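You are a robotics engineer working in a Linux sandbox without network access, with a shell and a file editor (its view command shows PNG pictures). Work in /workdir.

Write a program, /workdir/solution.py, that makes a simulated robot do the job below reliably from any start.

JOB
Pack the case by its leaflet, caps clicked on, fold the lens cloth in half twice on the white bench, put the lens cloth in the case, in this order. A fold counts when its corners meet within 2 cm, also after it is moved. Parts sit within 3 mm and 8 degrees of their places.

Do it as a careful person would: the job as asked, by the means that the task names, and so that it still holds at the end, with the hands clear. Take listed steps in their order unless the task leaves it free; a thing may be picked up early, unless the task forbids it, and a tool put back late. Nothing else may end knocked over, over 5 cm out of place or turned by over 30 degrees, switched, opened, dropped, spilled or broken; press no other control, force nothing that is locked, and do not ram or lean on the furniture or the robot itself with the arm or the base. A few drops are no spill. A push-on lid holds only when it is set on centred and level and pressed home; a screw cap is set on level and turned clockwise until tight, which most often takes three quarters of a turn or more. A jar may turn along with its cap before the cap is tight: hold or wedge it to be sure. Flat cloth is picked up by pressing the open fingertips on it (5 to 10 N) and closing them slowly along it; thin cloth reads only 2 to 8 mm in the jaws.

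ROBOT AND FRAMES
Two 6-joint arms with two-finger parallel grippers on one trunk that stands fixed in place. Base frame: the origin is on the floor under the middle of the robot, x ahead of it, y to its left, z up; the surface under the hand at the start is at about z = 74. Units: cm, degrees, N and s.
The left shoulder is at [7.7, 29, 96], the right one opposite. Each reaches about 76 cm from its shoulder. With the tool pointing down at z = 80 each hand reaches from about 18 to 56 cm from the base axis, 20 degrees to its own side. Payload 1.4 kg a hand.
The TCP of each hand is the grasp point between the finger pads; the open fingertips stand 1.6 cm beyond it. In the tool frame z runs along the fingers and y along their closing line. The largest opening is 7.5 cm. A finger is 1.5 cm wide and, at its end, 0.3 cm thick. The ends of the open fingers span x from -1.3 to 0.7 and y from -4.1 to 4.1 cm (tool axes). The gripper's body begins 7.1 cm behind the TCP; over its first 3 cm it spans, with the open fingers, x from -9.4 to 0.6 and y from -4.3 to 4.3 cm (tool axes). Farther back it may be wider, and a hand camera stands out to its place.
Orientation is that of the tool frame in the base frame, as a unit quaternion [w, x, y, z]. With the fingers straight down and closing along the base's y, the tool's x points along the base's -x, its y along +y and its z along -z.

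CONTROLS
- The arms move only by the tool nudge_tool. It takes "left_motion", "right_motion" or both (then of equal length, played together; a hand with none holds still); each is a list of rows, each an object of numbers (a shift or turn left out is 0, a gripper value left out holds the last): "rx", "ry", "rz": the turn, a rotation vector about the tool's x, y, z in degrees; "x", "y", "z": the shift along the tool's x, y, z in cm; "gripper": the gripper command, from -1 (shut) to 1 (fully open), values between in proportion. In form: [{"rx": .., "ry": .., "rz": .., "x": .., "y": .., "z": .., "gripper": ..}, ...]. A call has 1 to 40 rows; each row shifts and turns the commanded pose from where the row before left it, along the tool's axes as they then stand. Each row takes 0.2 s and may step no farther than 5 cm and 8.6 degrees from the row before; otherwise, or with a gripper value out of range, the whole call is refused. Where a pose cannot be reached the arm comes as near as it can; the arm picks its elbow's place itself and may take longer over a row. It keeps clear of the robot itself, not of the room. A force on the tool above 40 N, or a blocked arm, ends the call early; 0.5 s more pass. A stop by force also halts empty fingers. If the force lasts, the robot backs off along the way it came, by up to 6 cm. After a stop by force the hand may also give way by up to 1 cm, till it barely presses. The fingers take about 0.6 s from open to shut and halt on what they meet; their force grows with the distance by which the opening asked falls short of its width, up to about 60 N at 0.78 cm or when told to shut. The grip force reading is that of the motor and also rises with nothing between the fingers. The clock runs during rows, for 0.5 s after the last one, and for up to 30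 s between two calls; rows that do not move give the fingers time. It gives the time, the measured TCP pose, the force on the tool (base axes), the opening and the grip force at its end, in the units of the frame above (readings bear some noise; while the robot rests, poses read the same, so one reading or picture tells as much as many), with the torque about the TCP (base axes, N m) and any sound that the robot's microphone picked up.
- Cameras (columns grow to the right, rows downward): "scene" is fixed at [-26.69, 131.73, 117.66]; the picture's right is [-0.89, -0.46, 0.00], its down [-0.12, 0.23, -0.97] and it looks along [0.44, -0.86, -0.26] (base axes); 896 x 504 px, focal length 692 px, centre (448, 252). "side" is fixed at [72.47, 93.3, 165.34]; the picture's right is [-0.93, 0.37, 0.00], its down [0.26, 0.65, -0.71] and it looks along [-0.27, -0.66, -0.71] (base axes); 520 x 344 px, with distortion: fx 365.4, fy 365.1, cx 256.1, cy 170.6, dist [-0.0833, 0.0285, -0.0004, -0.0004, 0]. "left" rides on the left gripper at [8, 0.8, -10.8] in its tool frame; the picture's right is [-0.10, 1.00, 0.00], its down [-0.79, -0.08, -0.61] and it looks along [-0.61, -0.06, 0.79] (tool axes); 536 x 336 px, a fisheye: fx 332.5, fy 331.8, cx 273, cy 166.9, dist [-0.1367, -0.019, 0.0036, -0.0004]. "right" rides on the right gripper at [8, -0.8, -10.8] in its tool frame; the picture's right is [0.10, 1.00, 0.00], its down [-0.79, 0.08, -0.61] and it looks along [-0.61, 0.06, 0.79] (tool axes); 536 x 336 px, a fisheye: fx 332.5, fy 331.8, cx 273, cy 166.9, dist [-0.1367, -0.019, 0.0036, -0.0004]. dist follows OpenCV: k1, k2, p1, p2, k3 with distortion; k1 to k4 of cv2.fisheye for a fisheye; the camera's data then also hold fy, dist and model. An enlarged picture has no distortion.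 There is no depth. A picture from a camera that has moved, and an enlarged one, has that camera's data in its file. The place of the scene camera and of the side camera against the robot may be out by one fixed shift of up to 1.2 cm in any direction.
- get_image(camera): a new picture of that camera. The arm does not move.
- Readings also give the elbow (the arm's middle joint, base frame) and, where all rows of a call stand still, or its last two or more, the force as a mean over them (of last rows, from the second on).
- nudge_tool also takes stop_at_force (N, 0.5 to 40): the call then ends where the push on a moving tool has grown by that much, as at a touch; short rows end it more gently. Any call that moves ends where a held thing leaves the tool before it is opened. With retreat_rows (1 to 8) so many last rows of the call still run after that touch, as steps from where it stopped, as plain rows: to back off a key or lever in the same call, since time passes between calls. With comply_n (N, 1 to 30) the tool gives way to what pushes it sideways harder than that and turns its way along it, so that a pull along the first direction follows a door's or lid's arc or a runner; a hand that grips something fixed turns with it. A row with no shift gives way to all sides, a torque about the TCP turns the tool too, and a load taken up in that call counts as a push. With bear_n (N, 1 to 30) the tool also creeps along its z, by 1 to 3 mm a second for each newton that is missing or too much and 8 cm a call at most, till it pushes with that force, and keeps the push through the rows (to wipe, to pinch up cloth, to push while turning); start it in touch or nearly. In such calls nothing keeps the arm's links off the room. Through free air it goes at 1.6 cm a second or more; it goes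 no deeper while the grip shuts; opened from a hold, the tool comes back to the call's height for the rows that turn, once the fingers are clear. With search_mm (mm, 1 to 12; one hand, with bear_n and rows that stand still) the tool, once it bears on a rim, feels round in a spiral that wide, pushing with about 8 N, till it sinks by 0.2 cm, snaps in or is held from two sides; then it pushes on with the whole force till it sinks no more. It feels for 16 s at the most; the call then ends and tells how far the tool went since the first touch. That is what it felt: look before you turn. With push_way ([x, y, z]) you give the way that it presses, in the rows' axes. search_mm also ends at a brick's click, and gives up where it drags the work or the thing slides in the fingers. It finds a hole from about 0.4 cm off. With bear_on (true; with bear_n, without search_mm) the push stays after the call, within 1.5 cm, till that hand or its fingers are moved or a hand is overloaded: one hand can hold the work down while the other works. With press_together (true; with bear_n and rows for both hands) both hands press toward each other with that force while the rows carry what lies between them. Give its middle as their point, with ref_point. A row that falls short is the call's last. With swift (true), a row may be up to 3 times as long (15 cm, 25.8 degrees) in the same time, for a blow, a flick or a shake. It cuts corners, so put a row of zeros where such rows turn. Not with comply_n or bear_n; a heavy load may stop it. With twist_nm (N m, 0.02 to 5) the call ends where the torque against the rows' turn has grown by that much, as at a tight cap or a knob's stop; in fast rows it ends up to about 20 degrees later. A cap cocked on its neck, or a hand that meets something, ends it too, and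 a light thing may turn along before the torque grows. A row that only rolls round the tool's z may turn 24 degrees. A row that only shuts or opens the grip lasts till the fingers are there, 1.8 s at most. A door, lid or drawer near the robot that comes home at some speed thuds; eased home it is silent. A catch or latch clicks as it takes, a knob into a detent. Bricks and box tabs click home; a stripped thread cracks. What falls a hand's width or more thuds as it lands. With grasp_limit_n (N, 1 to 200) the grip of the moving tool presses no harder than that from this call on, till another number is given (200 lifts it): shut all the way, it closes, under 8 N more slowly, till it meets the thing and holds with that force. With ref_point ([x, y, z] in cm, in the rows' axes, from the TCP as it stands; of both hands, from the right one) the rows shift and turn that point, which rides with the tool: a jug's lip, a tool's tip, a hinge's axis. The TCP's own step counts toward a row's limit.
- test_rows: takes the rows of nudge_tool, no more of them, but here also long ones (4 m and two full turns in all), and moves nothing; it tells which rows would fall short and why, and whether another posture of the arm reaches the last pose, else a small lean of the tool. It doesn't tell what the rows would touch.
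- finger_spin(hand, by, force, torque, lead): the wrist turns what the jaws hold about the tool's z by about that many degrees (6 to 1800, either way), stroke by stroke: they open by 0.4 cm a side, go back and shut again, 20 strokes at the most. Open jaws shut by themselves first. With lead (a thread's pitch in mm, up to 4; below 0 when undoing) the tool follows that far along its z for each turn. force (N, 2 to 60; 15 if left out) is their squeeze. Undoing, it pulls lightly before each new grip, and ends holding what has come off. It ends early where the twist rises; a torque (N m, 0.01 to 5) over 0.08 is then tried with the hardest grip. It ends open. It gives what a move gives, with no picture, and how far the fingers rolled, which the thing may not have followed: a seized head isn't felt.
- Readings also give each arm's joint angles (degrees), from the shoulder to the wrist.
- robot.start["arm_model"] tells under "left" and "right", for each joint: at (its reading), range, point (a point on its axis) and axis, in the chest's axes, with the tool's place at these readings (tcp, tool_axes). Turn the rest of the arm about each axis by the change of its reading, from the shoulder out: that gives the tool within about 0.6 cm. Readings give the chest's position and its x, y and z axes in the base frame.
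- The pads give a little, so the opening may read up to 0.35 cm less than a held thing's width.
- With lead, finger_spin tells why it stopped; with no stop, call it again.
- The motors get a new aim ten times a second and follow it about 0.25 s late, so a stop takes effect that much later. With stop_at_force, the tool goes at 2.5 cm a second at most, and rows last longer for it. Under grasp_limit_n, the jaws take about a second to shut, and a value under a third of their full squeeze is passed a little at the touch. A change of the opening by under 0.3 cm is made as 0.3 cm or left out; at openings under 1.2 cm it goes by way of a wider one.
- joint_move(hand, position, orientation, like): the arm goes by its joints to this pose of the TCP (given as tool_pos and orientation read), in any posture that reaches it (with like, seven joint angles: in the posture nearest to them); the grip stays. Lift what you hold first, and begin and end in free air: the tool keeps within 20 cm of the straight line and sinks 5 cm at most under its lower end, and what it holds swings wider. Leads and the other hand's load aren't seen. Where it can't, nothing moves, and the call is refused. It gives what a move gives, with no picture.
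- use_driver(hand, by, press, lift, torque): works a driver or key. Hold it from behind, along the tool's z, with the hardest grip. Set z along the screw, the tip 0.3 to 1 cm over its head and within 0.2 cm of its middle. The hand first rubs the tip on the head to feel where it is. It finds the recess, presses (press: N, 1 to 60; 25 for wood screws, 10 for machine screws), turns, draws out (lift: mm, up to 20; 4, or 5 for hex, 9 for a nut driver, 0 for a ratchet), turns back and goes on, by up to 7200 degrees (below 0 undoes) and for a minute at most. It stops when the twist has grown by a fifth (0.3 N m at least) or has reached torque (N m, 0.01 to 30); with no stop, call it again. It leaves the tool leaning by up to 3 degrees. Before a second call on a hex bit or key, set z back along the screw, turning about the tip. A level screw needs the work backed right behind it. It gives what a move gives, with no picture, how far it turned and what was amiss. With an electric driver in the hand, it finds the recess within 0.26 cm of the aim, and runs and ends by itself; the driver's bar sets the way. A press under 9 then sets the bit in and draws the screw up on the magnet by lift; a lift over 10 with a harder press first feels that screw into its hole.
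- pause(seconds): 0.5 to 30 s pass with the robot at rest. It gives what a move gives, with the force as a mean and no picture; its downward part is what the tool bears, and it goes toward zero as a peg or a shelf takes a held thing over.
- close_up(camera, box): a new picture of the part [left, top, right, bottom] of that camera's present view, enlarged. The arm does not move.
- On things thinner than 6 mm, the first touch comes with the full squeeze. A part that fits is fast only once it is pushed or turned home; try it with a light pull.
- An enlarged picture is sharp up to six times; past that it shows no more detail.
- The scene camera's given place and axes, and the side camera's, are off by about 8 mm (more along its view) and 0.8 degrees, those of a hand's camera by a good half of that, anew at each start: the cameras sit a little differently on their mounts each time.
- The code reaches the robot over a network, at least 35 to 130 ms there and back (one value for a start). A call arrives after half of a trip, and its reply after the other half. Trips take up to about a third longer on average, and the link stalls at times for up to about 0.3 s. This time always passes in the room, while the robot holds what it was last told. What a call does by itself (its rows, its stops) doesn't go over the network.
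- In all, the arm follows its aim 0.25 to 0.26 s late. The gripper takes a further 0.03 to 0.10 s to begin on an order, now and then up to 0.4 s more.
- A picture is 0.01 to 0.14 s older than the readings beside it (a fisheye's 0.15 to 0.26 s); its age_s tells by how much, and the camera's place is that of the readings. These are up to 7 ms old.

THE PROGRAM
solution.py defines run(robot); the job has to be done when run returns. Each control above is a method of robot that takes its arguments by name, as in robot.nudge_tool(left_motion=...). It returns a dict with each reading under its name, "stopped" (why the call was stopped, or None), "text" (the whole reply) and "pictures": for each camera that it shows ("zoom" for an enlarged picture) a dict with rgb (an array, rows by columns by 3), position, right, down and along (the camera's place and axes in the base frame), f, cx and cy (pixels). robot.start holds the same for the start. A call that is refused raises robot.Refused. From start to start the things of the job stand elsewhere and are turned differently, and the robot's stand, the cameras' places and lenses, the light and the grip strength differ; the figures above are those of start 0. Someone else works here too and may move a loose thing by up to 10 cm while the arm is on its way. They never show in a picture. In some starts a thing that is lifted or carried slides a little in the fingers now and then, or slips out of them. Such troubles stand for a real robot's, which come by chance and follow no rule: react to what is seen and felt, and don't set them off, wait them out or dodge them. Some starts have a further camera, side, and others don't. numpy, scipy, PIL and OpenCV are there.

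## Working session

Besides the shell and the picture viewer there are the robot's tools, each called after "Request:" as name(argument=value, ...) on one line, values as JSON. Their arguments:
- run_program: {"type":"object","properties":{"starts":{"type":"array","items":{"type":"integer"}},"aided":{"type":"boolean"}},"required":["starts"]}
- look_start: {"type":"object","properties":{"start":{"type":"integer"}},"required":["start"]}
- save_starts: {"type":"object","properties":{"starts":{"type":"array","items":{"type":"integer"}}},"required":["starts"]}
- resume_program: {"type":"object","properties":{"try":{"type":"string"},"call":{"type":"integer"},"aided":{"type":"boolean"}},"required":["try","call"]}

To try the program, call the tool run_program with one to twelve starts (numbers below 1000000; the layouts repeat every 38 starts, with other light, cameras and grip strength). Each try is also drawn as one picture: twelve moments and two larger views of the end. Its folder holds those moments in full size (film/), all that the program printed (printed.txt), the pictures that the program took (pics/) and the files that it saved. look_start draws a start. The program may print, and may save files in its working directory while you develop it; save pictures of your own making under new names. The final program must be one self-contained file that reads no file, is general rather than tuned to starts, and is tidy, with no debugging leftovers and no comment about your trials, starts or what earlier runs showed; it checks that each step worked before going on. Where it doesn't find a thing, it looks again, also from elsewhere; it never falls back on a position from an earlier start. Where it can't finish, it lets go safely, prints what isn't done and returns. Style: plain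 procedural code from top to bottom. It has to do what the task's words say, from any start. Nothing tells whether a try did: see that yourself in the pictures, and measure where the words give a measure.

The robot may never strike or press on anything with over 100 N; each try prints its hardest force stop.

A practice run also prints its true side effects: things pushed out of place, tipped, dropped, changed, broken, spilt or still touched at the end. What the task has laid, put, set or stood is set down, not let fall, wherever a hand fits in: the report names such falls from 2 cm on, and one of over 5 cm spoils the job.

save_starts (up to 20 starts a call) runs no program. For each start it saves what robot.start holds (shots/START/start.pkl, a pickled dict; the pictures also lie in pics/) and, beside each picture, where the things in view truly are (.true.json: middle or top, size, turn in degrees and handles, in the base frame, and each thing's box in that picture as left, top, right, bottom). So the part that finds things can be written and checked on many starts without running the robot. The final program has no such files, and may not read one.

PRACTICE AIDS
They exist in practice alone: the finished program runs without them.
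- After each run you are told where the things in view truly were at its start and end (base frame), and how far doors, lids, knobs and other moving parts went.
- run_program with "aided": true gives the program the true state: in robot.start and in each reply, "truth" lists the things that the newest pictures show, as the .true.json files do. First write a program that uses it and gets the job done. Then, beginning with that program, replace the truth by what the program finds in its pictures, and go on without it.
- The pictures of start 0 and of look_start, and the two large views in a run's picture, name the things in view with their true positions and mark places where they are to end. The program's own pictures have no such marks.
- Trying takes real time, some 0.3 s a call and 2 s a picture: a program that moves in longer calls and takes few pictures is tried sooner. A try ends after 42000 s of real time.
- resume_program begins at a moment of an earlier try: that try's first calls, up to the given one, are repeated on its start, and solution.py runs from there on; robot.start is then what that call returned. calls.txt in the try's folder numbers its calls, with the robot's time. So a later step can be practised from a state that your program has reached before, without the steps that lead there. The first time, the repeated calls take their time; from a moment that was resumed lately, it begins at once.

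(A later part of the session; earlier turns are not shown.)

```bash
cd /workdir/dev; cat p5.py p6.py
```

```text
# ---------------------------------------------------------------- planning the packing

ORDER = ('loupe', 'tin', 'blower', 'brush', 'cleaner', 'swab tube', 'tin cap', 'swab cap', 'cleaner cap')
# For each cap: the part it closes, the height of its seat on that part and the height of the neck's top.
CAP = {'tin cap': ('tin', 2.37, 3.2), 'swab cap': ('swab tube', 5.92, 6.86), 'cleaner cap': ('cleaner', 6.04, 7.04)}
# For each part: the radius where it is held, heights of the fingertips over its foot, and the squeeze (N).
HOLD = {'loupe': (1.8, (2.0,), 45), 'tin': (2.3, (1.5,), 45), 'blower': (2.25, (2.3, 3.0), 25),
        'brush': (1.1, (2.2, 3.0), 45), 'cleaner': (1.68, (2.6, 3.9), 40), 'swab tube': (1.28, (2.8, 4.1), 40),
        'tin cap': (2.4, (.2,), 35), 'swab cap': (1.39, (.25,), 35), 'cleaner cap': (1.44, (.5, 1.1), 35)}
PITCHES = (-42, -34, -10, 0, 10, 20, 28, 35, 41, 46, 50, 54, 58)
TURNS = np.array([twist([0, 0, 0, 0, 0, yaw]) for yaw in range(-180, 180, 10)])
EYE = np.array([8, 0, -10.8])       # the hand's camera in the tool frame


def goal_of(name):
    """Where a part belongs."""
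    if name in CAP:
        return goal_of(CAP[name][0]) @ shift(z=CAP[name][1])
    return W['scene']['case'] @ shift(*POCKET[name][:2], CASE_FLOOR)


def hold_of(name, tip, pitch):
    """The tool's pose in the frame of a part that it holds with its fingertips at this height."""
    s, c = np.sin(np.radians(pitch)), np.cos(np.radians(pitch))
    return tool([-(.9 if name in CAP or name == 'tin' else .5) * s, 0, tip + 1.6 * c + .75 * abs(s)], 0, pitch)


def hold_costs(hand, name, hold, frames, spare):
    """For each pose of the part, the least cost at which the hand holds it so, and the index of the turn for that."""
    poses = np.array(frames)[:, None] @ TURNS @ hold
    room = np.minimum(joint_room(hand, poses), joint_room(hand, shift(z=4) @ poses) + 2)
    cost = np.where((room > 0) & (poses[..., 2, 2] < -.45),
                    1.2 * np.exp(-room / 6) + .001 * abs(joints_for(hand, poses)[..., 5]), np.inf)
    fine = np.isfinite(cost)
    if fine.any():
        body = np.vstack([hand_points(2 * HOLD[name][0] + spare), [(11.5, y, -21) for y in (-3.5, 0, 3.5)]])
        sight = placed_points(poses[fine], np.outer(np.linspace(.25, 1, 7), EYE - [0, 0, 4]))
        cost[fine] += (crowding(placed_points(poses[fine], body), [name])
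                       + .6 * (floor_under(sight, 0, [name]) > sight[..., 2]).any(1))
    return cost.min(1), cost.argmin(1)


def free_stands(name):
    """Poses in which the part could stand on the bench for a while."""
    places = apply(W['scene']['case'], grid_points(np.arange(-26, 7, 4), np.arange(-30, 27, 4), 0))
    return [shift(*p) for p in places[(floor_under(places, 5.5, [name]) == BENCH) & (places[:, 0] > W['front'] + 4)]
            if not len(W['cloth']) or cv2.pointPolygonTest(np.float32(W['cloth']), tuple(p[:2]), True) < -4]


def plan_move(name):
    """The hand, its hold, and the part's pose at both ends of the move: to its place, or to a stand on the way there."""
    holds = [(hand, hold_of(name, tip, pitch), .05 * (hand != W['active']) + (pitch - 12) ** 2 / 5000 + tip / 20
              + .3 * sum(miss[:2] == (name, hand) and abs(miss[2] - pitch) < 9 for miss in W['missed']))
             for hand in SIDE for tip in HOLD[name][1] for pitch in PITCHES]
    start, goal, extra = W['scene'][name], goal_of(name), np.array([h[2] for h in holds])

    def costs(frames, spare):
        return map(np.array, zip(*(hold_costs(hand, name, hold, frames, spare) for hand, hold, _ in holds)))

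    (leave, leave_turn), (arrive, arrive_turn) = costs([start], 1.6), costs([goal], .7)
    i = (leave[:, 0] + arrive[:, 0] + extra).argmin()
    cost, end = leave[i, 0] + arrive[i, 0], goal @ TURNS[arrive_turn[i, 0]]
    stands = free_stands(name) if cost > leave.min() + arrive.min() + .6 else []
    if stands:
        pause, pause_turn = costs(stands, 1.6)
        first, second = pause + leave + extra[:, None], pause + arrive + extra[:, None]
        k = (first.min(0) + second.min(0)).argmin()
        j, last = first[:, k].argmin(), second[:, k].argmin()
        by_stand = max(leave[j, 0], pause[j, k]) + max(arrive[last, 0], pause[last, k]) + .3
        if by_stand < cost:
            i, cost, end = j, by_stand, stands[k] @ TURNS[pause_turn[j, k]]
    if cost > 12:
        raise Trouble('no hand can bring the %s to its place' % name)
    return *holds[i][:2], start @ TURNS[leave_turn[i, 0]], end


def plan_stand(hand, name):
    """The best pose in which to stand the held part on the bench, as upright as the hand can have it."""
    pitch = heading(inv(W['grip']))[1]
    lean = twist([0, 0, 0, 0, pitch - np.clip(pitch, PITCHES[0], PITCHES[-2]), 0])
    lean[2, 3] = -apply(lean, part_points(name))[:, 2].min()
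    stands = np.reshape(free_stands(name), (-1, 4, 4))
    cost, turn = hold_costs(hand, name, lean @ inv(W['grip']), stands, 1.6)
    cost += norm(stands[:, :3, 3] - tool_now(hand)[:3, 3]) / 50
    return cheapest(zip(cost, stands @ TURNS[turn] @ lean), 'set the %s down' % name)[0]


# ---------------------------------------------------------------- packing

IN_FINGERS = np.array([.6, .25, .6, 2, 6, .001])
SWINGS = (0, 20, -20, 40, -40)
IN_CASE = np.array([.3, .3, .3, 6, 6, .001])
ASIDE = .15 * np.array([(0, 0), (0, 0), (-1, 0), (1, 0), (0, 1), (0, -1), (0, 0)])      # aims of the tries to set a part in


def look_at(hand, name, around=3):
    """A picture and a close look at a part."""
    view, half = look(hand), height_of(name) / 2
    return [view, close_look(view, apply(W['scene'][name], [0, 0, half - .5]), half + around)]


def follow_case(view):
    """If the view shows the case elsewhere, moves it there with its contents; tells whether it did."""
    seen, case = see_case(view), W['scene']['case']
    off = np.zeros(6) if seen is None else between(case, seen[0]) * [1, 1, 0, 0, 0, 1]
    moved = norm(off[:2]) > 1.5 or abs(off[5]) > 3
    for name in ['case'] + [name for name in SHAPE if seated(name)] if moved else []:
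        W['scene'][name] = case @ twist(off) @ inv(case) @ W['scene'][name]
    return moved


def watch(hand, name, held=()):
    """Views of a part from the hand and, if the case shows how they go together, one from the parked hand."""
    views = look_at(hand, name)
    aligned = align(views, held)
    if (not aligned or norm((views[0]['tool'] - tool_now(hand))[:3, 3]) > 1.2) and follow_case(look(OTHER[hand])):
        raise Trouble('the case has been moved')
    if aligned:
        far = look_at(OTHER[hand], name, 8)
        for view in far:
            view['other hand'] = views[0]['tool'], opening(hand)
        if align(far):
            return views + far[1:]
    return views


def find_again(name):
    """Seeks a part that is not where it was thought to be: first near there, then all over the bench."""
    places, views = ground_places(), []
    regions = [places[norm(places - W['lost'][name]) < 15]] if name in W['lost'] else []
    for region, looks in zip(regions + [places], (3, 6) if regions else (7,)):
        targets = region[::1 + len(region) // 150] + [0, 0, 2]
        need = np.ones(len(targets))
        for k in range(looks):
            hand, T, worth = best_view(SIDE, targets, need)
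            use(hand)
            travel(hand, T, FULL_OPEN)
            views.append(look(hand))
            align(views[-1:])
            need = need * (1 - .8 * worth)
            found = search_part(views[-3:], name, region) if k else None
            if found is not None:
                W['scene'][name] = found
                return
    raise Trouble('the %s is not to be found' % name)


def lose(name):
    if name in W['scene']:
        W['lost'][name] = np.r_[W['scene'].pop(name)[:2, 3], BENCH]


def holds(hand, name):
    return W['squeeze'][hand] < 200 and -1.5 < opening(hand) - 2 * HOLD[name][0] < .8 and opening(hand) > .5


def pick(hand, name, hold):
    """Takes a part with the hold and lifts it a little; tells whether it was there and came along."""
    width, planned = 2 * HOLD[name][0] + 2, W['scene'][name]
    above = planned @ hold @ shift(z=-np.clip((height_of(name) + 2.8 - hold[2, 3]) / -hold[2, 2], 5, 9))
    cloud = apply(above, hand_points(width))
    travel(hand, shift(z=np.clip((floor_under(cloud, 1.2) + 1.2 - cloud[:, 2]).max(), 0, 8)) @ above, width)
    for rise, spread in ((1.0, .8), (0, .3)):
        spread = [spread, spread, .2, .001, .001, .001] if planned[2, 2] > .9999 else [spread] * 3 + [4, 4, .001]
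        seen = see_part(look_at(hand, name), name, [W['scene'][name]], spread)
        if seen is None or norm(seen[:3, 3] - planned[:3, 3]) > 2:
            if rise:
                return False
            seen = W['scene'][name]
        W['scene'][name], T = seen, shift(z=rise) @ seen @ hold
        if rise:
            travel(hand, T)
        else:
            glide(hand, T, .5)
        settle(hand, T, within=(.3, .3, .3, 3, 3, 5) if rise else (.12, .12, .12, 1.2, 1.2, 5))
    note(('down', hand, name))
    W['grip'] = inv(tool_now(hand)) @ seen
    W['grip'][1, 3] = 0
    W['first grip'] = W['grip']
    W['squeeze'][hand] = HOLD[name][2]
    set_fingers(hand, [0, 0])
    if holds(hand, name):
        glide(hand, shift(z=2) @ tool_now(hand), .5)
    note(('up', hand, name))
    return holds(hand, name)


def see_held(hand, name, goal, swings=(0,)):
    """Finds how the part lies in the fingers. Gives its goal, moved by the arm's present error."""
    if not holds(hand, name):
        raise Trouble('the %s slipped from the fingers' % name)
    W['scene'][name] = tool_now(hand) @ W['grip']
    views = watch(hand, name, [name])
    pads = views[0]['tool'] @ shift(z=1)
    guesses = [pads @ twist([0, 0, 0, 0, swing, 0]) @ inv(pads) @ W['scene'][name] @ shift(z=-slip)
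               for swing in swings for slip in (0, 1)]
    seen = see_part(views, name, guesses, IN_FINGERS / (1 if len(views) > 2 else 2))
    if seen is None:
        raise Trouble('the %s is not seen in the fingers' % name)
    W['scene'][name], W['grip'] = seen, inv(views[0]['tool']) @ seen
    if name in CAP and goal[2, 3] > BENCH + 2:
        base = see_part(views, CAP[name][0], [goal_of(CAP[name][0])], [.2, .2, .1, 4, 4, .001])
        goal = goal if base is None else pose(goal[:3, :3], apply(base, [0, 0, CAP[name][1]]))
    note(('held', name, seen, goal, len(views)))
    return tool_now(hand) @ inv(views[0]['tool']) @ goal


def carry(hand, name, goal):
    """Brings the held part to a pose in free air."""
    travel(hand, goal @ inv(W['grip']), load=(name, apply(W['grip'], part_points(name))))


def hover(hand, goal, rise, within):
    """Brings the held part over the goal: first up or across, then down."""
    miss = miss_of(hand, shift(z=rise) @ goal, W['grip'])
    if norm(miss[:2]) > .3 and abs(miss[2]) > .3:
        corner = shift(*-miss[:2], rise) if miss[2] > 0 else shift(z=rise - miss[2])
        settle(hand, corner @ goal, W['grip'], (.25, .25, .3, 4, 4, 8), 4)
    if miss[2] < -.8:
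        glide(hand, shift(z=rise + .2) @ goal @ inv(W['grip']), .5)
    settle(hand, shift(z=rise) @ goal, W['grip'], (within, within, .2, 1.5, 1.5, 6))


def strain(hand, grip, forces):
    """By how many degrees each joint gives when the frame grip pushes with each force (base axes)."""
    now = tool_now(hand)
    lever = np.degrees(jacobian(hand, joints_for(hand, now), shift(*(now @ grip)[:3, 3]))[:3]) / 100
    return forces @ lever / STIFFNESS


def leads(hand, grip, forces):
    """By how much each joint's command has to lead for the frame grip to push with each force."""
    lead = strain(hand, grip, forces)
    return W['sag'][hand] + lead + SLACK * np.tanh(lead)


def press(hand, grip, force):
    """Pushes the frame grip straight down with the force."""
    start, end = joints_for(hand, W['command'][hand]), read_joints(hand) + leads(hand, grip, np.array([0, 0, -force]))
    return send({hand: [start + (end - start) * k for k in (.34, .67, 1, 1)]})


def rub(hand, T, force, sideways):
    """Presses the held part down at the pose and pushes it round in all directions, so that it finds its way in."""
    k = np.arange(14)
    round_about = sideways * np.interp(k, [0, 2, 11, 13], [0, 1, 1, 0])[:, None] * direction(45 * k + 180) * [1, 1.4]
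    forces = np.c_[(round_about + [.08 * force, 0]) @ T[:2, :2].T, -force * np.interp(k, [0, 2, 11, 13], [.3, 1, 1, .7])]
    return send({hand: motor_angles(hand, T @ inv(W['grip'])) + leads(hand, W['grip'], forces)})


def lower(hand, goal, entry, lean):
    """Lowers the held part step by step, but no farther than it follows. Gives its height over the goal."""
    for k, rise in enumerate(np.arange(entry - .3, -.75, -.45)):
        glide(hand, shift(z=rise) @ goal @ twist(lean * ([k < 1] * 3 + [k < 2] * 3)) @ inv(W['grip']), .25)
        left = -miss_of(hand, goal, W['grip'])[2]
        if left > rise + .5 or left < .15:
            break
    return left


def aim(hand, name, place, goal, spot, rise):
    """Brings the held part by sight over a spot near its goal. Gives the goal as last seen."""
    for _ in range(3):
        hover(hand, goal @ spot, rise, .15)
        goal = see_held(hand, name, place)
        slid = between(inv(W['first grip']), inv(W['grip']))
        if norm(slid[:3]) > 1.8 or norm(slid[3:]) > 12:
            raise Trouble('the %s has slid in the fingers' % name)
        miss = miss_of(hand, goal @ spot, W['grip'])
        if norm(miss[:2]) < .25 and norm(miss[3:5]) < 3:
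            break
    hover(hand, goal @ spot, rise, .1)
    return goal


def insert(hand, name, place):
    """Sets the held part into its pocket or onto its neck, edge first, and sees that it has gone in straight."""
    entry = CAP[name][2] - CAP[name][1] if name in CAP else FOAM_TOP - CASE_FLOOR
    over = height_of(CAP[name][0]) - CAP[name][1] if name in CAP else entry
    deep, lean = max(entry - .5, .55), np.array([-.25, 0, 0, 0, -4 if name in CAP else 4, 0])
    carry(hand, name, shift(z=over + 2) @ place)
    goal = see_held(hand, name, place, SWINGS)
    if norm(between(W['first grip'], W['grip'])[3:]) > 12:
        raise Trouble('the %s has swung in the fingers' % name)
    hover(hand, goal, over + .8, .2)
    for aside in ASIDE:
        goal = aim(hand, name, place, goal, shift(*aside) @ twist(lean), entry + .6)
        spot = goal @ shift(*aside)
        left = lower(hand, spot, entry, lean)
        note(('tap', hand, name, goal))
        for sideways in (1, 1.8, 2.6):
            if left > deep and norm(miss_of(hand, spot, W['grip'])[:2]) < .45 and 'snap' not in W['heard']:
                rub(hand, shift(z=entry - .1) @ spot @ twist(lean * [0, 0, 0, 1, 1, 1]), 4, sideways)
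                left = -miss_of(hand, goal, W['grip'])[2]
                note(('rub', hand, name, goal))
        if 'snap' in W['heard']:
            return
        if left < deep + .15:
            glide(hand, shift(z=-.3) @ goal @ inv(W['grip']), .25)
            goal = see_held(hand, name, place)
            miss = miss_of(hand, goal, W['grip'])
            note(('in', name, miss))
            if -miss[2] < deep and norm(miss[:2]) < .35 and norm(miss[3:5]) < 8:
                return
        press(hand, np.eye(4), 0)
        glide(hand, shift(z=entry + .8 + miss_of(hand, goal, W['grip'])[2]) @ tool_now(hand), .3)
    raise Trouble('the %s does not go in' % name)


def click_on(hand, name):
    """Presses a held cap harder and harder till it snaps on."""
    for force in range(4, 33, 4):
        if 'snap' in W['heard'] or not press(hand, W['grip'], force):
            break
    note(('clicked', name, force, W['heard']))
    if 'snap' in W['heard']:
        W['clicked'].add(name)


def set_down(hand, name, place):
    """Stands the held part on the bench."""
    carry(hand, name, shift(z=2) @ place)
    try:
        place = see_held(hand, name, place, SWINGS)
    except Trouble:
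        if not holds(hand, name):
            raise
    hover(hand, place, .7, .5)
    glide(hand, shift(z=-.6) @ place @ inv(W['grip']), .3)
    W['scene'][name] = shift(*(tool_now(hand) @ W['grip'])[:2, 3], BENCH)


def put_aside(hand, name):
    """Stands the held part on some free spot; tells whether it stayed in the fingers till there."""
    for _ in range(3):
        try:
            set_down(hand, name, plan_stand(hand, name))
            return True
        except Trouble:
            note(('trouble',))
            W['scene'][name] = tool_now(hand) @ W['grip']
            if not holds(hand, name):
                return False
            glide(hand, shift(z=3) @ tool_now(hand), 1)
    foot = apply(tool_now(hand) @ W['grip'], part_points(name))
    glide(hand, shift(z=(floor_under(foot, 0, [name]) - foot[:, 2]).max()) @ tool_now(hand), .5)
    return False


def let_go(hand, name):
    """Eases the arm, opens the fingers as far as there is room and lifts them off the part."""
    press(hand, np.eye(4), 0)
    T, widths = tool_now(hand), 2 * HOLD[name][0] + np.array([.9, 1.4, 2])
    costs = np.array([crowding(apply(T, hand_points(width)), [name]) for width in widths])
    set_fingers(hand, [widths[costs <= costs[0] + .1].max()] * 2)
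    W['squeeze'][hand] = 200
    glide(hand, T @ shift(z=-np.clip((W['scene'][name][2, 3] + height_of(name) + 2.5 - T[2, 3]) / -T[2, 2], 5, 8)), 1)


def seated(name):
    if name not in W['scene'] or name in CAP and name not in W['clicked']:
        return False
    off = between(goal_of(name), W['scene'][name])
    return norm(off[:2]) < .4 and abs(off[2]) < .25 and norm(off[3:5]) < 6.5


def review(hand, name):
    """Looks whether the part just put in, and those before it, sit in their places."""
    W['scene'][name] = goal_of(name)
    views = watch(hand, name)
    for other in ORDER:
        if other == name or seated(other) or other in W['clicked'] and other not in W['scene']:
            goal = goal_of(other)
            _, share, count, _ = fit(views, other, goal, IN_CASE / 6, (.15, .1))
            note(('review', other, share, count))
            W['scene'][other] = goal
            if other == name or share < .6 and count > 60:
                guesses = [goal @ twist([0, 0, rise, *tilt * direction(way), 0])
                           for rise, tilt in ((.7, 20), (1, 45)) for way in range(0, 360, 60)]
                seen = see_part(views, other, [goal, goal @ shift(z=1.3)] + guesses, IN_CASE)
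                note(('seat', other, seen))
                if seen is None:
                    lose(other)
                else:
                    W['scene'][other] = seen


def move_part(name):
    """Takes a part to its place or nearer to it. If that goes amiss, it is stood on the bench or sought anew."""
    for cap in W['clicked']:
        if CAP[cap][0] == name:
            W['scene'].pop(cap, None)
    hand, hold, W['scene'][name], end = plan_move(name)
    use(hand)
    W['heard'], there = '', False
    try:
        there = pick(hand, name, hold)
        if not there:
            raise Trouble('the %s was not taken' % name)
        if end[2, 3] > BENCH:
            insert(hand, name, end)
            if name in CAP:
                click_on(hand, name)
        else:
            set_down(hand, name, end)
    except Trouble:
        note(('trouble',))
        W['missed'].append((name, hand, heading(hold)[1]))
        if holds(hand, name):
            there = put_aside(hand, name)
        elif W['squeeze'][hand] < 200:
            there, W['scene'][name] = False, tool_now(hand) @ W['grip']
    let_go(hand, name)
    if norm((W['scene'][name] - goal_of(name))[:2, 3]) < 1.5:
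        review(hand, name)
    elif not there:
        lose(name)


def pack_case():
    """Puts the parts in and the caps on, in the leaflet's order, till all are seen in their places."""
    tries = dict.fromkeys(ORDER, 0)
    while not all(map(seated, ORDER)):
        name = next(name for name in ORDER if not seated(name))
        tries[name] += 1
        if tries[name] > 14:
            raise Trouble('the %s does not get into its place' % name)
        try:
            if name in W['scene']:
                move_part(name)
            else:
                find_again(name)
        except Trouble:
            note(('trouble',))
            tries[name] += 2
            lose(name)
            back_off()
```

```bash
cd /workdir/dev; cat dbg.py cx.py rx.py y0.py y4.py z1.py; cat ly2.py; cat mk.sh; cat ed.py
```

```text
import pickle,os,time,traceback,inspect,sys
np.set_printoptions(precision=2,suppress=True,linewidth=180)
LOG=open('log.txt','w');VIEWS=[];CALLS=[]
def log(*a): print(*a,file=LOG,flush=True)
def begin(robot):
    W.update({'robot':robot,'reply':robot.start,'scene':{},'offset':{h:np.zeros(6) for h in SIDE},'drift':{h:np.zeros(3) for h in SIDE},'mount':{h:np.eye(4) for h in SIDE},'command':{},'sag':{h:np.zeros(6) for h in SIDE},'squeeze':{h:200 for h in SIDE},'heard':'','whites':{h:[] for h in SIDE},'open view':{},'active':None,'lost':{},'missed':[],'clicked':set(),'cloth':[],'front':20})
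def pack_view(v):
    v={k:a for k,a in v.items() if k not in('free','hulls')};v['image']=cv2.imencode('.jpg',(v['image']*v['white']).round().astype(np.uint8),[cv2.IMWRITE_JPEG_QUALITY,96,cv2.IMWRITE_JPEG_SAMPLING_FACTOR,cv2.IMWRITE_JPEG_SAMPLING_FACTOR_444])[1];return v
def who(k=2): return sys._getframe(k).f_code.co_name
_make_view=make_view
def make_view(*a):
    v=_make_view(*a);v['id']=len(VIEWS);v['scene']=dict(W['scene']);v['n']=len(CALLS);VIEWS.append(pack_view(v));CALLS.append(None);return v
_call=call
def call(tool_name,**a):
    r=_call(tool_name,**a);CALLS.append({k:v for k,v in r.items() if k not in('pictures','truth')})
    extra=[l for l in r['text'].split('\n') if l.strip() and not l.startswith(('left_','right_','chest','time_s','left joints allow','right joints allow','stops so far'))]
    if r['stopped'] or extra: log('   !',len(CALLS),r['stopped'],' '.join(extra)[:200])
    return r
def dump():
    pickle.dump((VIEWS,{k:W[k] for k in W if k in('scene','offset','mount','drift','cloth','front','whites','clicked','lost','sag')},CALLS),open('d.pkl','wb'))
import glob
START=int(os.getcwd().split('start')[-1]) if 'start' in os.getcwd() else 0
def save(tag,im): cv2.imwrite(f'z{len(glob.glob("z*.png")):02d}_{tag}.png',im)
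def true_cloth(tag=None,pic=False):
    r=W['robot'].get_image(camera='scene');t=[t for t in r.get('truth',[]) if t['name']=='lens cloth']
    if not t: return None
    c=np.array(t[0]['own_corners'])
    if tag: log(tag,c.round(1).tolist(),'open',t[0]['lies_open'],'top',t[0]['top_z'],'gaps',np.array([norm(c[i]-c[i-1]) for i in range(4)]).round(1))
    if pic:
        p=r['pictures']['scene'];e=np.r_[c.mean(0)[:2],79]-p['position'];u=p['cx']+p['f']*(e@p['right'])/(e@p['along']);v=p['cy']+p['f']*(e@p['down'])/(e@p['along']);u=int(np.clip(u,130,766));v=int(np.clip(v,80,424))
        save(tag,W['robot'].close_up(camera='scene',box=[u-130,v-80,u+130,v+80])['pictures']['zoom']['rgb'][...,::-1])
    return c
def shot(tag,hand):
    v=look(hand);save(tag+hand[0],(v['image']*v['white']).clip(0,255).astype(np.uint8)[:,60:480,::-1]);return v
def topdump(tag,views,outline):
    im,seen=top_view(views);im=(im[...,::-1]*190).clip(0,255).astype(np.uint8);c=outline.mean(0);i,j=int((c[0]-10)/CELL),int((c[1]+55)/CELL)
    im=np.pad(im,((90,90),(90,90),(0,0)))[i+20:i+160,j+20:j+160][::-1,::-1];save(tag,cv2.resize(im,None,fx=2,fy=2))
    R=rectangle(outline);log(tag,'rect',R[0],np.array(R[1:]),len(views))
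def spread(tag,pic=False):
    c=true_cloth(None if not pic else tag,pic);d=norm(c[:,None]-c[None]);log('  ',tag,'adj',np.array([d[i,i-1] for i in range(4)]).round(1),'diag',round(d[0,2],1),round(d[1,3],1),'mean',c.mean(0).round(1));return c
def resume(robot,run):
    begin(robot);_,S,_=pickle.load(open(f'/workdir/runs/{run}/d.pkl','rb'));W.update(S);W['front']=W['scene']['case'][0,3]-28.3
    for h in SIDE: anchor(h,read_pose(h))
    for h in SIDE:
        W['open view'][h]=look(h)
def state(tag,hands=SIDE,pic=False):
    true_cloth(tag,pic);log('   tips',*[fingertips(h) for h in hands],*[opening(h) for h in hands],*[np.array(W['reply'][h+'_wrist_force']) for h in hands])
def note(tag): pass
FR={};H=['left']
def uv(tag,pic=False):
    r=true_cloth();c=r[:,:2]-FR['o'];d=norm(r[:,None]-r[None])
    if pic: scenepic(tag,(r.mean(0)+fingertips(H[0]))/2)
    t=fingertips(H[0]);log(f'{tag:8s} u',(c@FR['u']).round(1),'v',(c@FR['v']).round(1),'z',(r[:,2]-74).round(1),'max',d.max().round(1),'w',opening(H[0]),'tip',np.r_[(t[:2]-FR['o'])@np.c_[FR['u'],FR['v']],t[2]-74].round(1));return r
def scenepic(tag,at,cam=None,half=(110,95)):
    cam=cam or ('side' if 'side' in W['robot'].start.get('pictures',{}) and 0 else 'scene')
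    p=W['robot'].get_image(camera=cam)['pictures'][cam];e=at-p['position'];u=p['cx']+p['f']*(e@p['right'])/(e@p['along']);v=p['cy']+p['f']*(e@p['down'])/(e@p['along']);h,w=p['rgb'].shape[:2];a,b=half;u=int(np.clip(u,a,w-a));v=int(np.clip(v,b,h-b))
    save(tag,W['robot'].close_up(camera=cam,box=[u-a,v-b,u+a,v+b])['pictures']['zoom']['rgb'][...,::-1])
def zoom(tag,r=7,back=2,hand=None):
    hand=hand or H[0];v=look(hand);z=close_look(v,apply(tool_now(hand),[back,0,1.0]),r);save(tag,(z['image']*z['white']).clip(0,255).astype(np.uint8)[...,::-1])
def touch(hand,down,force):
    glide(hand,shift(z=1.2)@down,1.5);settle(hand,shift(z=1.2)@down,within=(.2,.2,.4,.7,.7,3));glide(hand,shift(z=-.2)@down,.4);bear_down(hand,force);W['squeeze'][hand]=200
def sweep(hand,C,widths,offsets):
    return send({hand:[joints_for(hand,shift(*o)@C) for o in offsets]},widths)
NAMES={'polish tin':'tin','eye loupe':'loupe','lens brush':'brush','dust blower':'blower','swab tube':'swab tube','lens cleaner':'cleaner','cleaner cap':'cleaner cap','swab cap':'swab cap','polish cap':'tin cap','blue case':'case','lens cloth':'cloth'}
TRUE={};HELD={}
_call2=call
def call(tool_name,**a):
    r=_call2(tool_name,**a);now={NAMES[t['name']]:(np.array(t['centre']),t.get('tilt',0)) for t in r.get('truth',[]) if t['name'] in NAMES}
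    CALLS[-1].update(true=now,sag=dict(W['sag']))
    for n,(c,tilt) in now.items():
        if n in TRUE and not(n==HELD.get('n') and min(W['squeeze'].values())<200) and (n!='cloth' and (norm(c-TRUE[n][0])>.45 or abs(tilt-TRUE[n][1])>5) or n=='cloth' and norm(c-TRUE[n][0])>1 and 'floor' not in W): log('  MOVED',len(CALLS),n,TRUE[n][0],c,tilt,who(4),who(5))
    TRUE.update(now);return r
_send=send
def send(*a,**k):
    ok=_send(*a,**k);CALLS[-1]['command']=dict(W['command']);CALLS[-1]['by']=who(2)+' '+who(3);return ok
_fit=fit;SH={}
def fit(views,name,guess,*a):
    r=_fit(views,name,guess,*a)
    if who()=='see_part':
        SH[name]=SH.get(name,[])+[round(r[1],2)]
        if who(3)=='pick': log(f'  fit v{views[0].get("id")} {r[1]:.2f} {r[2]}',between(guess,r[0])[:3])
    return r
_plan_move=plan_move
def plan_move(name):
    r=_plan_move(name);HELD['n']=name;log(len(CALLS),W['reply']['time_s'],'PLAN',name,r[0],'pitch',heading(r[1])[1].round(),'z',r[1][2,3].round(1),heading(r[2]@r[1]).round(),heading(r[3]@r[1]).round(),'' if r[3][2,3]>74 else r[3][:2,3]);return r
def err(name,T):
    return (apply(T,[0,0,height_of(name)/2])-W['scene']['case'][:3,3]-(TRUE[name][0]-TRUE['case'][0]+[0,0,1.2])) if name in TRUE and 'case' in TRUE else np.zeros(3)
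def tiltof(T): return round(np.degrees(np.arccos(min(T[2,2],1))))
_note0=note
def note(tag):
    k=tag[0]
    if k=='held':
        _,name,seen,goal,n=tag;log(f'  held c{len(CALLS)} v{len(VIEWS)-1} n{n}',*SH.pop(name,[])[:4],between(goal,seen)[:3],between(goal,seen)[3:5].round(),'err',err(name,seen),'tilt',TRUE.get(name,[0,0])[1],'grip',between(inv(HELD['g']),inv(W['grip']))[[0,2,4]].round(1))
    elif k=='up': HELD['g']=W['grip'];SH.clear()
    elif k=='down': pass
    elif k in('tap','rub'):
        _,hand,name,goal=tag;m=-(goal[:3,:3].T@miss_of(hand,goal,W['grip'])[:3]);log('   ',k,len(CALLS),m,*([round(TRUE[name][0][2]-SEAT[name],1),TRUE[name][1]] if name in TRUE else []))
    elif k=='search':
        if tag[2]>.3: log('  search',tag[1],round(tag[2],2),round(tag[3],2),tag[4],tag[5][:3,2:].T.ravel().round(1))
    elif k=='in': log('  IN',tag[2][2].round(2))
    elif k=='clicked': log(' ',*tag)
    elif k=='review':
        if tag[2]<.7: log('  review',tag[1],round(tag[2],2),tag[3])
    elif k=='seat': log(f'  seat v{len(VIEWS)-1}',tag[1],*SH.pop(tag[1],[])[-14:],*((between(goal_of(tag[1]),tag[2])[:5],'err',err(tag[1],tag[2]),TRUE.get(tag[1],[0,0])[1]) if tag[2] is not None else ['LOST']))
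    elif k=='trouble': log('  TROUBLE',traceback.format_exc().split('\n')[-2])
    else: _note0(tag)
SEAT={'tin':76.1,'loupe':76.3,'brush':78.3,'blower':79.1,'swab tube':77.9,'cleaner':78.6,'tin cap':77.5,'swab cap':81.2,'cleaner cap':82.0}
def verdict():
    T={}
    for cam in ('scene','left','right'): T.update({NAMES[t['name']]:t for t in W['robot'].get_image(camera=cam).get('truth',[]) if t['name'] in NAMES})
    if 'case' not in T: return
    C=pose(rot([0,0,T['case']['yaw']+90]),T['case']['centre']);bad=[]
    for n in ORDER:
        c,tilt=(np.array(T[n]['centre']),T[n]['tilt']) if n in T else TRUE[n];d=apply(inv(C),c)[:2]-POCKET[CAP[n][0] if n in CAP else n][:2]
        if norm(d)>.35 or abs(c[2]-SEAT[n])>.15 or tilt>5: bad.append((n,d.round(1).tolist(),round(float(c[2]-SEAT[n]),1),tilt))
    print('PACK',bad or 'OK');log('PACK',bad or 'OK')



FR={};H=['left'];MOCK=os.getcwd().startswith('/tmp/mock');CC=[None]
_call3=call
def call(tool_name,**a):
    r=_call3(tool_name,**a)
    for t in r.get('truth',[]):
        if t['name']=='lens cloth' and 'own_corners' in t: CC[0]=(len(CALLS),np.array(t['own_corners']));CALLS[-1]['corners']=CC[0][1]
    return r
def tc(): return CC[0][1] if CC[0] and CC[0][0]==len(CALLS) else true_cloth() if 'truth' in W['robot'].start and not MOCK else None
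def st(tag,pic=False):
    r=tc()
    if r is None: return
    u=FR.get('u',np.array([1.,0]))
    if FR.get('follow'): u=direction(bearing(fingertips(W['active'])[:2]-r[:,:2].mean(0))+135)
    M=np.c_[u,[-u[1],u[0]]];o=r[2,:2] if FR.get('follow') or 'o' not in FR else FR['o'];c=(r[:,:2]-o)@M;d=norm(r[:,None]-r[None])
    tp=[np.r_[(fingertips(h)[:2]-o)@M,fingertips(h)[2]-74].round(1) for h in (['left'] if not FR.get('follow') else [W['active']])]
    log(f'{tag:7s} u',c[:,0].round(1),'v',c[:,1].round(1),'z',(r[:,2]-74).round(1),'max',d.max().round(1),'w',opening('left'),opening('right'),*tp,len(CALLS))
    if pic: scenepic(tag,r.mean(0)+[-4,-6,2],half=(85,50))
    return r
def gaps(r): return '%.1f/%.1f'%(norm(r[:,None]-r[None]).max(),norm((r[:,None]-r[None])[...,:2]).max())
_note1=note
def note(tag):
    if type(tag)==tuple:
        if tag[0]=='stage':
            log('STAGE',tag[1],'call',len(CALLS),W['reply']['time_s'],round(time.time()-T0),tag[2]);dump()
            if tag[1]=='PACKED' and 'truth' in W['robot'].start and not MOCK: verdict()
            c=tc()
            if tag[1]=='STRIP' and c is not None: c=c[:,:2];FR.update(u=unit(c[0]+c[3]-c[1]-c[2]),o=c[2]);st('strip')
            if tag[1]=='PACKET': FR['follow']=1
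        elif tag[0]=='scoop':
            _,t,ends,way=tag;way=np.r_[way,0];r=tc();c=np.zeros((4,3)) if r is None else np.c_[(r[:,:2]-FR['o'])@np.c_[FR['u'],[-FR['u'][1],FR['u'][0]]],r[:,2]-74]
            log('  ',t,*['| %.1f %.1f %.1f'%((fingertips(h)-(ends[h]@TIP)[:3,3])@way+opening(h)/2,np.degrees(tool_now(h)[2,1]*np.sign(tool_now(h)[:3,1]@way)),opening(h)) for h in SIDE if h in ends],c[:,int(abs(way[1])>.7)].round(1),c[1:3,2].round(1))
        elif tag[0] in('fold','drag','aim','cost') or tag[0]=='pair' and tag[1]>6: log(*tag)
        else: _note1(tag)
    elif tag.endswith('2') or tag in('nipped','left','dragged'):
        r=st(tag,tag in FR.get('pics',('rel2','end2')))
        if tag in('rel2','end2','left') and r is not None: print(tag,gaps(r),end=' ')
    elif tag=='rel':
        c=tc()
        if c is None: return
        U=unit((c[1]+c[2]-c[0]-c[3])[:2]);u,v=c[:,:2]@U,c[:,:2]@direction(bearing(U)-90)
        print('fold 1 gap %.1f %.1f shear %.1f %.1f'%(v[0]-v[3],v[1]-v[2],u[0]-u[3],u[1]-u[2]),end=' ')
T0=time.time()
if MOCK:
    def cloth_share(*a): return 0
    def pack_case(_p=pack_case):
        if os.environ.get('PACK'): return _p()
        for n in ORDER: W['scene'][n]=goal_of(n)
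    def see_cloth(hand,piece):
        if min(piece[2:])>18: piece=(*piece[:2],28.2,28.2)
        return spots((*piece[:2],piece[2]+.5,piece[3]+.5),np.array([-1,-1,1,1]),np.array([-1,1,1,-1]))
from tv import *
import time
def note(t):
    if t[0]=='search': print('   ',round(t[2],2),round(t[3],2),t[4],t[5][:3,2].round(1),apply(t[5],[0,0,height_of(t[1])/2]).round(1))
import tv;tv.note=note
for d,name,p,sets in (('096_start2024','swab tube',(42.6,-25.1,75.3),[(189,190),(194,195),(194,195,196)]),('096_start2020','cleaner',(64.9,10.5,75.7),[(171,172),(172,173,174),(174,175,176)])):
    VS,C=load(d)
    for ids in sets:
        W['scene']=dict(VS[ids[0]]['scene']);W['scene'].pop(name,None);vs=[VS[i] for i in ids]
        print(d,ids,[align([v]) for v in vs]);P=ground_places();t=time.time()
        r=search_part(vs,name,P[norm(P-p)<15]);print('  ->',r is not None,round(time.time()-t,1))
#!/bin/bash
cd /workdir/dev; cat "$@" > /workdir/solution.py; python3 -m py_compile /workdir/solution.py
import sys
class F:
    def __init__(s,p): s.p='/workdir/dev/'+p;s.t=open(s.p).read()
    def rep(s,a,b):
        assert s.t.count(a)==1,(s.t.count(a),a)
        s.t=s.t.replace(a,b);open(s.p,'w').write(s.t);return s
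    def fn(s,name,new):
        a=s.t.index('def %s('%name);b=s.t.find('\n\n\n',a);b=len(s.t) if b<0 else b
        s.t=s.t[:a]+new.strip('\n')+(s.t[b:] or '\n');open(s.p,'w').write(s.t)
    def add(s,new): s.t=s.t.rstrip('\n')+'\n\n\n'+new.strip('\n')+'\n\n\n';open(s.p,'w').write(s.t)
```

```bash
cd /workdir/dev; cat stops.py; python3 stops.py 096 097 095 | cut -c1-260 | head -50; cat tv.py; cat mock.py | head -80
```

```text
"""lists stops and refusals: python3 stops.py run.."""
from tv import *
import glob,re
for r in sys.argv[1:]:
  for d in sorted(glob.glob('runs/%s_*'%r)):
    try: VS,C=load(d[5:]);L=open(d+'/log.txt').read()
    except Exception: continue
    st=[(int(n),s) for s,n in re.findall(r'STAGE (\w+) call (\d+)',L)]
    for i,c in enumerate(C):
        if c and c['stopped']:
            p=next(c for c in C[i-1::-1] if c)
            print(d[5:].replace('_start',':'),i+1,([s for n,s in st if n<=i] or ['PACK'])[-1],'w %.2f>%.2f %.2f>%.2f'%(p['left_width'],c['left_width'],p['right_width'],c['right_width']),c['stopped'][:110])
096:2020 88 PACK w 7.49>7.49 4.39>0.04 stopped in row 8 (right hand): the held thing left the tool; the commanded pose is now the measured one
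096:2020 104 PACK w 7.49>7.49 6.59>0.00 stopped in row 2 (right hand): the held thing left the tool; the commanded pose is now the measured one
096:2020 451 PACK w 7.49>7.49 3.31>0.00 stopped in row 6 (right hand): the held thing left the tool; the commanded pose is now the measured one
096:2021 464 FLAT w 4.00>1.22 4.28>1.24 stopped in row 9 (right hand): the held thing left the tool; the commanded pose is now the measured one
096:2040 476 STRIP w 4.65>4.65 4.65>4.65 stopped in row 3 (left hand): the force on the tool passed its limit at 40 N (the readings are from after the 
096:2040 579 PACKET w 7.49>7.49 6.02>4.34 stopped in row 6 (right hand): the held thing left the tool; the commanded pose is now the measured one
096:2041 489 FLAT w 3.99>2.05 4.29>1.98 stopped in row 7 (right hand): the held thing left the tool; the commanded pose is now the measured one
096:2045 605 STRIP w 3.41>1.94 3.43>3.43 stopped in row 4 (left hand): the held thing left the tool; the commanded pose is now the measured one
097:2056 101 STRIP w 0.27>0.21 0.36>0.36 stopped in row 4 (left hand): the held thing left the tool; the commanded pose is now the measured one
097:2063 95 STRIP w 4.71>4.68 4.68>4.68 stopped in row 2 (left hand): the force on the tool passed its limit at 40 N (the readings are from after the 
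097:2063 101 STRIP w 1.43>0.22 1.58>0.19 stopped in row 2 (left hand): the held thing left the tool; the commanded pose is now the measured one
097:2094 52 FLAT w 4.29>2.77 4.22>2.77 stopped in row 8 (left hand): the held thing left the tool; the commanded pose is now the measured one
"""rectified views: python3 dev/tv.py run cx,cy half n0:n1 [z]"""
import sys,os,pickle;os.chdir('/workdir')
exec(''.join(open(f'dev/p{i}.py').read() for i in range(1,9)))
note=lambda *a:None
np.set_printoptions(precision=2,suppress=True,linewidth=200)
class Lazy(dict):
    def __missing__(s,k):
        if k!='image': raise KeyError(k)
        s[k]=cv2.imdecode(s['jpg'],1).astype(np.float32)/np.float32(s['white']);return s[k]
def load(run):
    VS,S,C=pickle.load(open(f'runs/{run}/d.pkl','rb'));W.update(S)
    VS=[Lazy(v) for v in VS]
    for v in VS: v['jpg']=v.pop('image')
    return VS,C
def rect_view(v,c,half,z=74.2,s=10):
    xs=c[0]+np.arange(half[0],-half[0],-1/s);ys=c[1]+np.arange(half[1],-half[1],-1/s);P=grid_points(xs,ys,z);px=project(v,P)
    im=(sample(v['image'],px)*in_picture(v,px)[:,None]).reshape(len(xs),len(ys),3);im=np.ascontiguousarray((im[...,::-1]*200).clip(0,255).astype(np.uint8))
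    def at(p): return (int((c[1]+half[1]-p[1])*s),int((c[0]+half[0]-p[0])*s))
    for k in range(-40,80,5):
        cv2.line(im,at((k,c[1]+half[1])),at((k,c[1]+half[1]-.6)),(0,0,255));cv2.line(im,at((c[0]+half[0],k)),at((c[0]+half[0]-.6,k)),(0,0,255))
    cv2.drawMarker(im,at((v['tool']@TIP)[:2,3]),(255,0,0),0,10);cv2.putText(im,f"{v['hand']} {v['n']}",(4,22),0,.45,(0,0,255))
    return im
if __name__=='__main__':
    ims=[]
    for a in sys.argv[1:]:
        run,c,ns=a.split(':');VS,C=load(run);c=np.array(eval(c));n0,n1=eval(ns)
        for v in VS:
            if n0<=v['n']<=n1 and v['dist'] is not None: ims.append(rect_view(v,c,(18,12)));print(v['n'],v['hand'],v['camera'][:3,3],(v['tool']@TIP)[:3,3])
    cv2.imwrite('v/a.png',np.hstack(ims))
"""kinematic stand-in for the robot, to catch crashes offline: python3 mock.py layout [file]"""
import sys,os,pickle,time,numpy as np,cv2
os.chdir('/workdir');sys.path.insert(0,'dev')
from lay import truth
M={};exec(open('dev/p1.py').read()+open('dev/p2.py').read(),M);globals().update({k:v for k,v in M.items() if k[0]!='_'})
NAMES={'polish tin':'tin','eye loupe':'loupe','lens brush':'brush','dust blower':'blower','swab tube':'swab tube','lens cleaner':'cleaner','cleaner cap':'cleaner cap','swab cap':'swab cap','polish cap':'tin cap','blue case':'case'}
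M['hand_hulls']=lambda w:[ConvexHull([[x,k*(w/2+y),z] for z,xs,ys in ((1.55,(.65,-.8),(0,.3)),(-7.1,(.7,-9.4),(0,2.2))) for x in xs for y in ys]).equations for k in (1,-1)]
class Robot:
    class Refused(Exception): pass
    def __init__(s,lay):
        s.T=truth(lay);s.scene={NAMES[n]:shift(t['centre'][0],t['centre'][1],74) for n,t in s.T.items() if n in NAMES}
        s.cmd={h:tool([30.6,12.9*SIDE[h],95.9]) for h in SIDE};s.q={h:joints_for(h,s.cmd[h]) for h in SIDE};s.w={h:7.5 for h in SIDE};s.t=0;s.held={};s.n=0
        s.start=s.reply();s.start['truth']=list(s.T.values())
    def reply(s,text=''):
        r={'stopped':None,'text':text,'time_s':s.t}
        for h in SIDE:
            T=forward(h,s.q[h]);r.update({h+'_tool_pos':T[:3,3],h+'_orientation':np.roll(Rotation.from_matrix(T[:3,:3]).as_quat(),1),h+'_width':s.w[h],h+'_joint angles':np.insert(s.q[h],2,0),h+'_wrist_force':np.zeros(3),h+'_gripper_force':0,h+'_moment':np.zeros(3)})
        r['truth']=[{'name':k,'centre':apply(s.scene[n],[0,0,1.2 if n=='case' else SHAPE[n][:,0].max()/2]),'tilt':0} for k,n in NAMES.items()]
        return r
    def floor(s,n,P):
        c=apply(inv(s.scene['case']),P[:3,3])
        if n+' cap' not in SHAPE and n not in POCKET:
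            b={'tin cap':'tin','swab cap':'swab tube','cleaner cap':'cleaner'}[n]
            if norm(s.scene[b][:2,3]-P[:2,3])<1: return s.scene[b][2,3]+{'tin':2.4,'swab tube':5.9,'cleaner':6.0}[b]
        if (abs(c[:2])<CASE_HALF).all(): return 74+(CASE_FLOOR if n in POCKET and norm(c[:2]-POCKET[n][:2])<.3 else FOAM_TOP)
        return 74
    def step(s,h,g=None):
        q=joints_for(h,s.cmd[h])
        if not np.isfinite(q).all(): print('MOCK unreachable',h,s.cmd[h][:3,3]);return
        d=np.array([.15,.9,.3,.45,.45,.4]);q=q-[0,-.15,0,0,0,0];s.q[h]=np.clip(np.clip(s.q[h],q-d,q+d),*LIMITS.T);T=forward(h,s.q[h])
        if h in s.held:
            n,G=s.held[h];P=T@G;f=s.floor(n,P)
            if P[2,3]<f:
                T=shift(0,0,f-P[2,3])@T;s.q[h]=joints_for(h,T)
            s.scene[n]=T@G
        z=apply(T,[.7,0,1.6])[2]
        if z<74.1: T=shift(0,0,74.1-z)@T;s.q[h]=joints_for(h,T)
        if g is not None:
            w=(g+1)*3.75;s.w[h]=max(w,.2*(z<74.5))
            for n in SHAPE:
                p=apply(inv(s.scene[n]),apply(T,[0,0,.8]));R=SHAPE[n][:,1].max()
                if norm(p[:2])<1.2 and -.3<p[2]<SHAPE[n][:,0].max()+.3 and (h not in s.held or s.held[h][0]==n):
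                    if w<2*R:
                        s.w[h]=2*R-.1
                        if h not in s.held: G=inv(T)@s.scene[n];G[1,3]=0;s.held[h]=(n,G)
                    elif h in s.held: del s.held[h];P=s.scene[n];s.scene[n]=shift(P[0,3],P[1,3],s.floor(n,P))
    def nudge_tool(s,left_motion=None,right_motion=None,**k):
        s.n+=1
        for h,rows in (('left',left_motion),('right',right_motion)):
            assert rows is None or 0<len(rows)<=40
            for r in rows or []:
                v=np.array([r.get(a,0) for a in ('x','y','z','rx','ry','rz')]);assert norm(v[:3])<=5 and norm(v[3:])<=8.6,v
                s.cmd[h]=s.cmd[h]@twist(v);s.step(h,r.get('gripper'));s.t+=.2
        s.t+=.6;return s.reply('heard: snap' if any('cap' in n and s.scene[n][2,3]<s.floor(n,s.scene[n])+.02 and s.scene[n][2,3]>76 for n,_ in s.held.values()) else '')
    def pause(s,seconds): s.t+=seconds;return s.reply()
    def joint_move(s,hand,position,orientation,like=None):
        s.cmd[hand]=pose(Rotation.from_quat(np.roll(orientation,-1)).as_matrix(),position);s.step(hand);s.t+=1;return s.reply()
    def cam(s,h):
        z=unit(np.array([-.61,-.06*SIDE[h],.79]));x=unit(np.cross([-.79,-.08*SIDE[h],-.61],z));T=forward(h,s.q[h])
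        return {'tool':T,'camera':T@pose(np.array([x,np.cross(z,x),z]).T,[8,.8*SIDE[h],-10.8]),'opening':s.w[h],'other hand':(forward(OTHER[h],s.q[OTHER[h]]),s.w[OTHER[h]]),'f':np.array([332.5,332.5]),'centre':np.array([273,167.]),'dist':np.array([-.1367,-.019,.0036,-.0004]),'image':np.zeros((336,536,3))}
    def draw(s,v):
        h,w=v['image'].shape[:2];U=np.mgrid[:h,:w][::-1].reshape(2,-1).T.astype(float);i,c=expect(v,U,s.scene)
        d=rays(v,U);o=v['camera'][:3,3];P=o+d*((74-o[2])/d[:,2:]);C=np.array(s.T['lens cloth']['corners'])[:,:2]
        ins=np.array([np.cross(C[j]-C[j-1],P[:,:2]-C[j-1]) for j in range(4)]);c[(i==-1)&((ins>0).all(0)|(ins<0).all(0))]=COLOUR['cloth']
        c[(i==-1)&(P[:,0]<s.scene['case'][0,3]-31)]=(.3,.6,.8);c[i==-2]=.22
        T=v['camera'];p={'rgb':cv2.GaussianBlur((c.reshape(h,w,3)*170+np.random.randn(h,w,3)*3).clip(0,255),(0,0),.7).astype(np.uint8),'position':T[:3,3],'right':T[:3,0],'down':T[:3,1],'along':T[:3,2],'f':v['f'][0],'cx':v['centre'][0],'cy':v['centre'][1]}
        if v['dist'] is not None: p.update(model='fisheye',dist=v['dist'],fy=v['f'][1])
        return p
    def get_image(s,camera): return {'pictures':{camera:s.draw(s.cam(camera))} if camera in SIDE else {camera:s.draw(s.cam('left'))},'truth':[s.T['lens cloth']]}
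    def close_up(s,camera,box):
        if camera not in SIDE: return {'pictures':{'zoom':s.draw(s.cam('left'))}}
        v=s.cam(camera);assert 0<=box[0]<box[2]<=536 and 0<=box[1]<box[3]<=336,box
        z=rays(v,np.array([(box[0]+box[2])/2,(box[1]+box[3])/2]));x=unit(np.cross(v['camera'][:3,1],z));v['camera'][:3,:3]=np.array([x,np.cross(z,x),z]).T
        v.update(dist=None,f=np.full(2,332.*300/(box[2]-box[0])),centre=np.full(2,150.),image=np.zeros((300,300,3)));return {'pictures':{'zoom':s.draw(v)}}
if __name__=='__main__':
    import warnings;warnings.simplefilter('ignore',DeprecationWarning)
    src=open('solution.py').read();os.makedirs('/tmp/mock',exist_ok=True)
    for lay in sys.argv[1:]:
        os.chdir('/workdir');R=Robot(int(lay));os.chdir('/tmp/mock');G={};exec(compile(src,'/workdir/solution.py','exec'),G);t0=time.time();G['run'](R)
        print('MOCK',lay,'done',R.n,'calls',round(R.t),'s sim',round(time.time()-t0),'s real')
```

```bash
cd /workdir/dev; nproc; cat pv.py; cat stg.py; cat bay.py; ls ../runs | cut -d_ -f1 | uniq -c | tail -12 | tr '\n' ' '
```

```text
2
from stg import *
for r in sys.argv[1:]:
    for d in sorted(glob.glob('/workdir/runs/%s_*'%r)):
        try: R=rows(d+'/log.txt');R['rel2'];R['strip'];R['stroked2']
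        except Exception: continue
        s=d.split('/')[-1].replace('_start',':')
        u,v,z,*o=R['strip'][0];s+=' g %s'%f(v[0]-v[3],v[1]-v[2])
        u,v,z,*o=R['shut2'][-1];s+=' w %.2f %.2f'%(o[1],o[2])
        for t,k in (('laid2',0),('stroked2',1),('rel2',0)):
            try: u,v,z,m,_,_,tip=R[t][k]
            except Exception: continue
            s+=' |P %s'%f((u[1]+u[2]-u[0]-u[3])/2,(v[1]+v[2]-v[0]-v[3])/2)
            if t=='laid2': b=np.array([u[0]+u[3],v[0]+v[3]])/2
            else: s+=' 12 %s z %.1f %.1f =%.1f'%(f(u[1]-u[2]),z[1],z[2],m)
            if t=='stroked2': s+=' B %s'%f(*(np.array([u[0]+u[3],v[0]+v[3]])/2-b))
        print(s)
"""per-stage corner mismatches: python3 stg.py run [run..]"""
import sys,glob,re,numpy as np
def rows(f):
    out={}
    for l in open(f):
        m=re.match(r'(\w+)\s+u \[(.*?)\] v \[(.*?)\] z \[(.*?)\] max (\S+) w (\S+) (\S+)(?: \[(.*?)\])?',l)
        if m: out.setdefault(m[1],[]).append([np.array(m[i].split(),float) for i in (2,3,4)]+[float(m[5]),float(m[6]),float(m[7]),np.array((m[8] or '0 0 0').split(),float)])
    return out
def f(*a): return ' '.join(('%+.1f'%x).replace('0.','.') if abs(x)<.95 else '%+.1f'%x for x in a)
if __name__=='__main__':
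  for r in sys.argv[1:]:
    for d in sorted(glob.glob('/workdir/runs/%s_*'%r)):
        try: R=rows(d+'/log.txt')
        except Exception: continue
        s=d.split('/')[-1].replace('_start',':')
        for t in ('strip','shut2','way2'):
            if t in R: u,v,z,*o=R[t][-1 if t=='shut2' else 0];s+=' |%s %s'%(t[:2],f(u[0]-u[3],v[0]-v[3]))+(' n %s'%f(v[1]-v[2]) if t=='strip' else ' z %.1f %.1f w %.2f %.2f'%(z[1],z[2],o[1],o[2]) if t=='shut2' else '')
        for t in ('rel2','end2'):
            if t in R:
                u,v,z,m,*o=R[t][0];s+=' |%s 03 %s 12 %s P %s z %.1f %.1f = %.1f'%(t[:3],f(u[0]-u[3],v[0]-v[3]),f(u[1]-u[2],v[1]-v[2]),f((u[1]+u[2]-u[0]-u[3])/2,(v[1]+v[2]-v[0]-v[3])/2),z[1],z[2],m) if t=='rel2' else ' > %.1f'%m
        print(s)
from tv import *
import glob
for d in sorted(glob.glob('runs/%s_*'%sys.argv[1])):
    VS,C=load(d[5:]);T={}
    for c in C:
        if c: T.update(c.get('true',{}));T.update({'c':c['corners']} if 'corners' in c else {})
    o=T['case'][0][:2]+BAY_MIDDLE;print(d[5:],T['cloth'][0][:2]-o,(T['c']-[*o,74]).round(1).tolist())
      6 086       8 087       6 088       1 089       6 090      12 091      12 092      10 093      12 094      12 095      12 096       9 097 
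```

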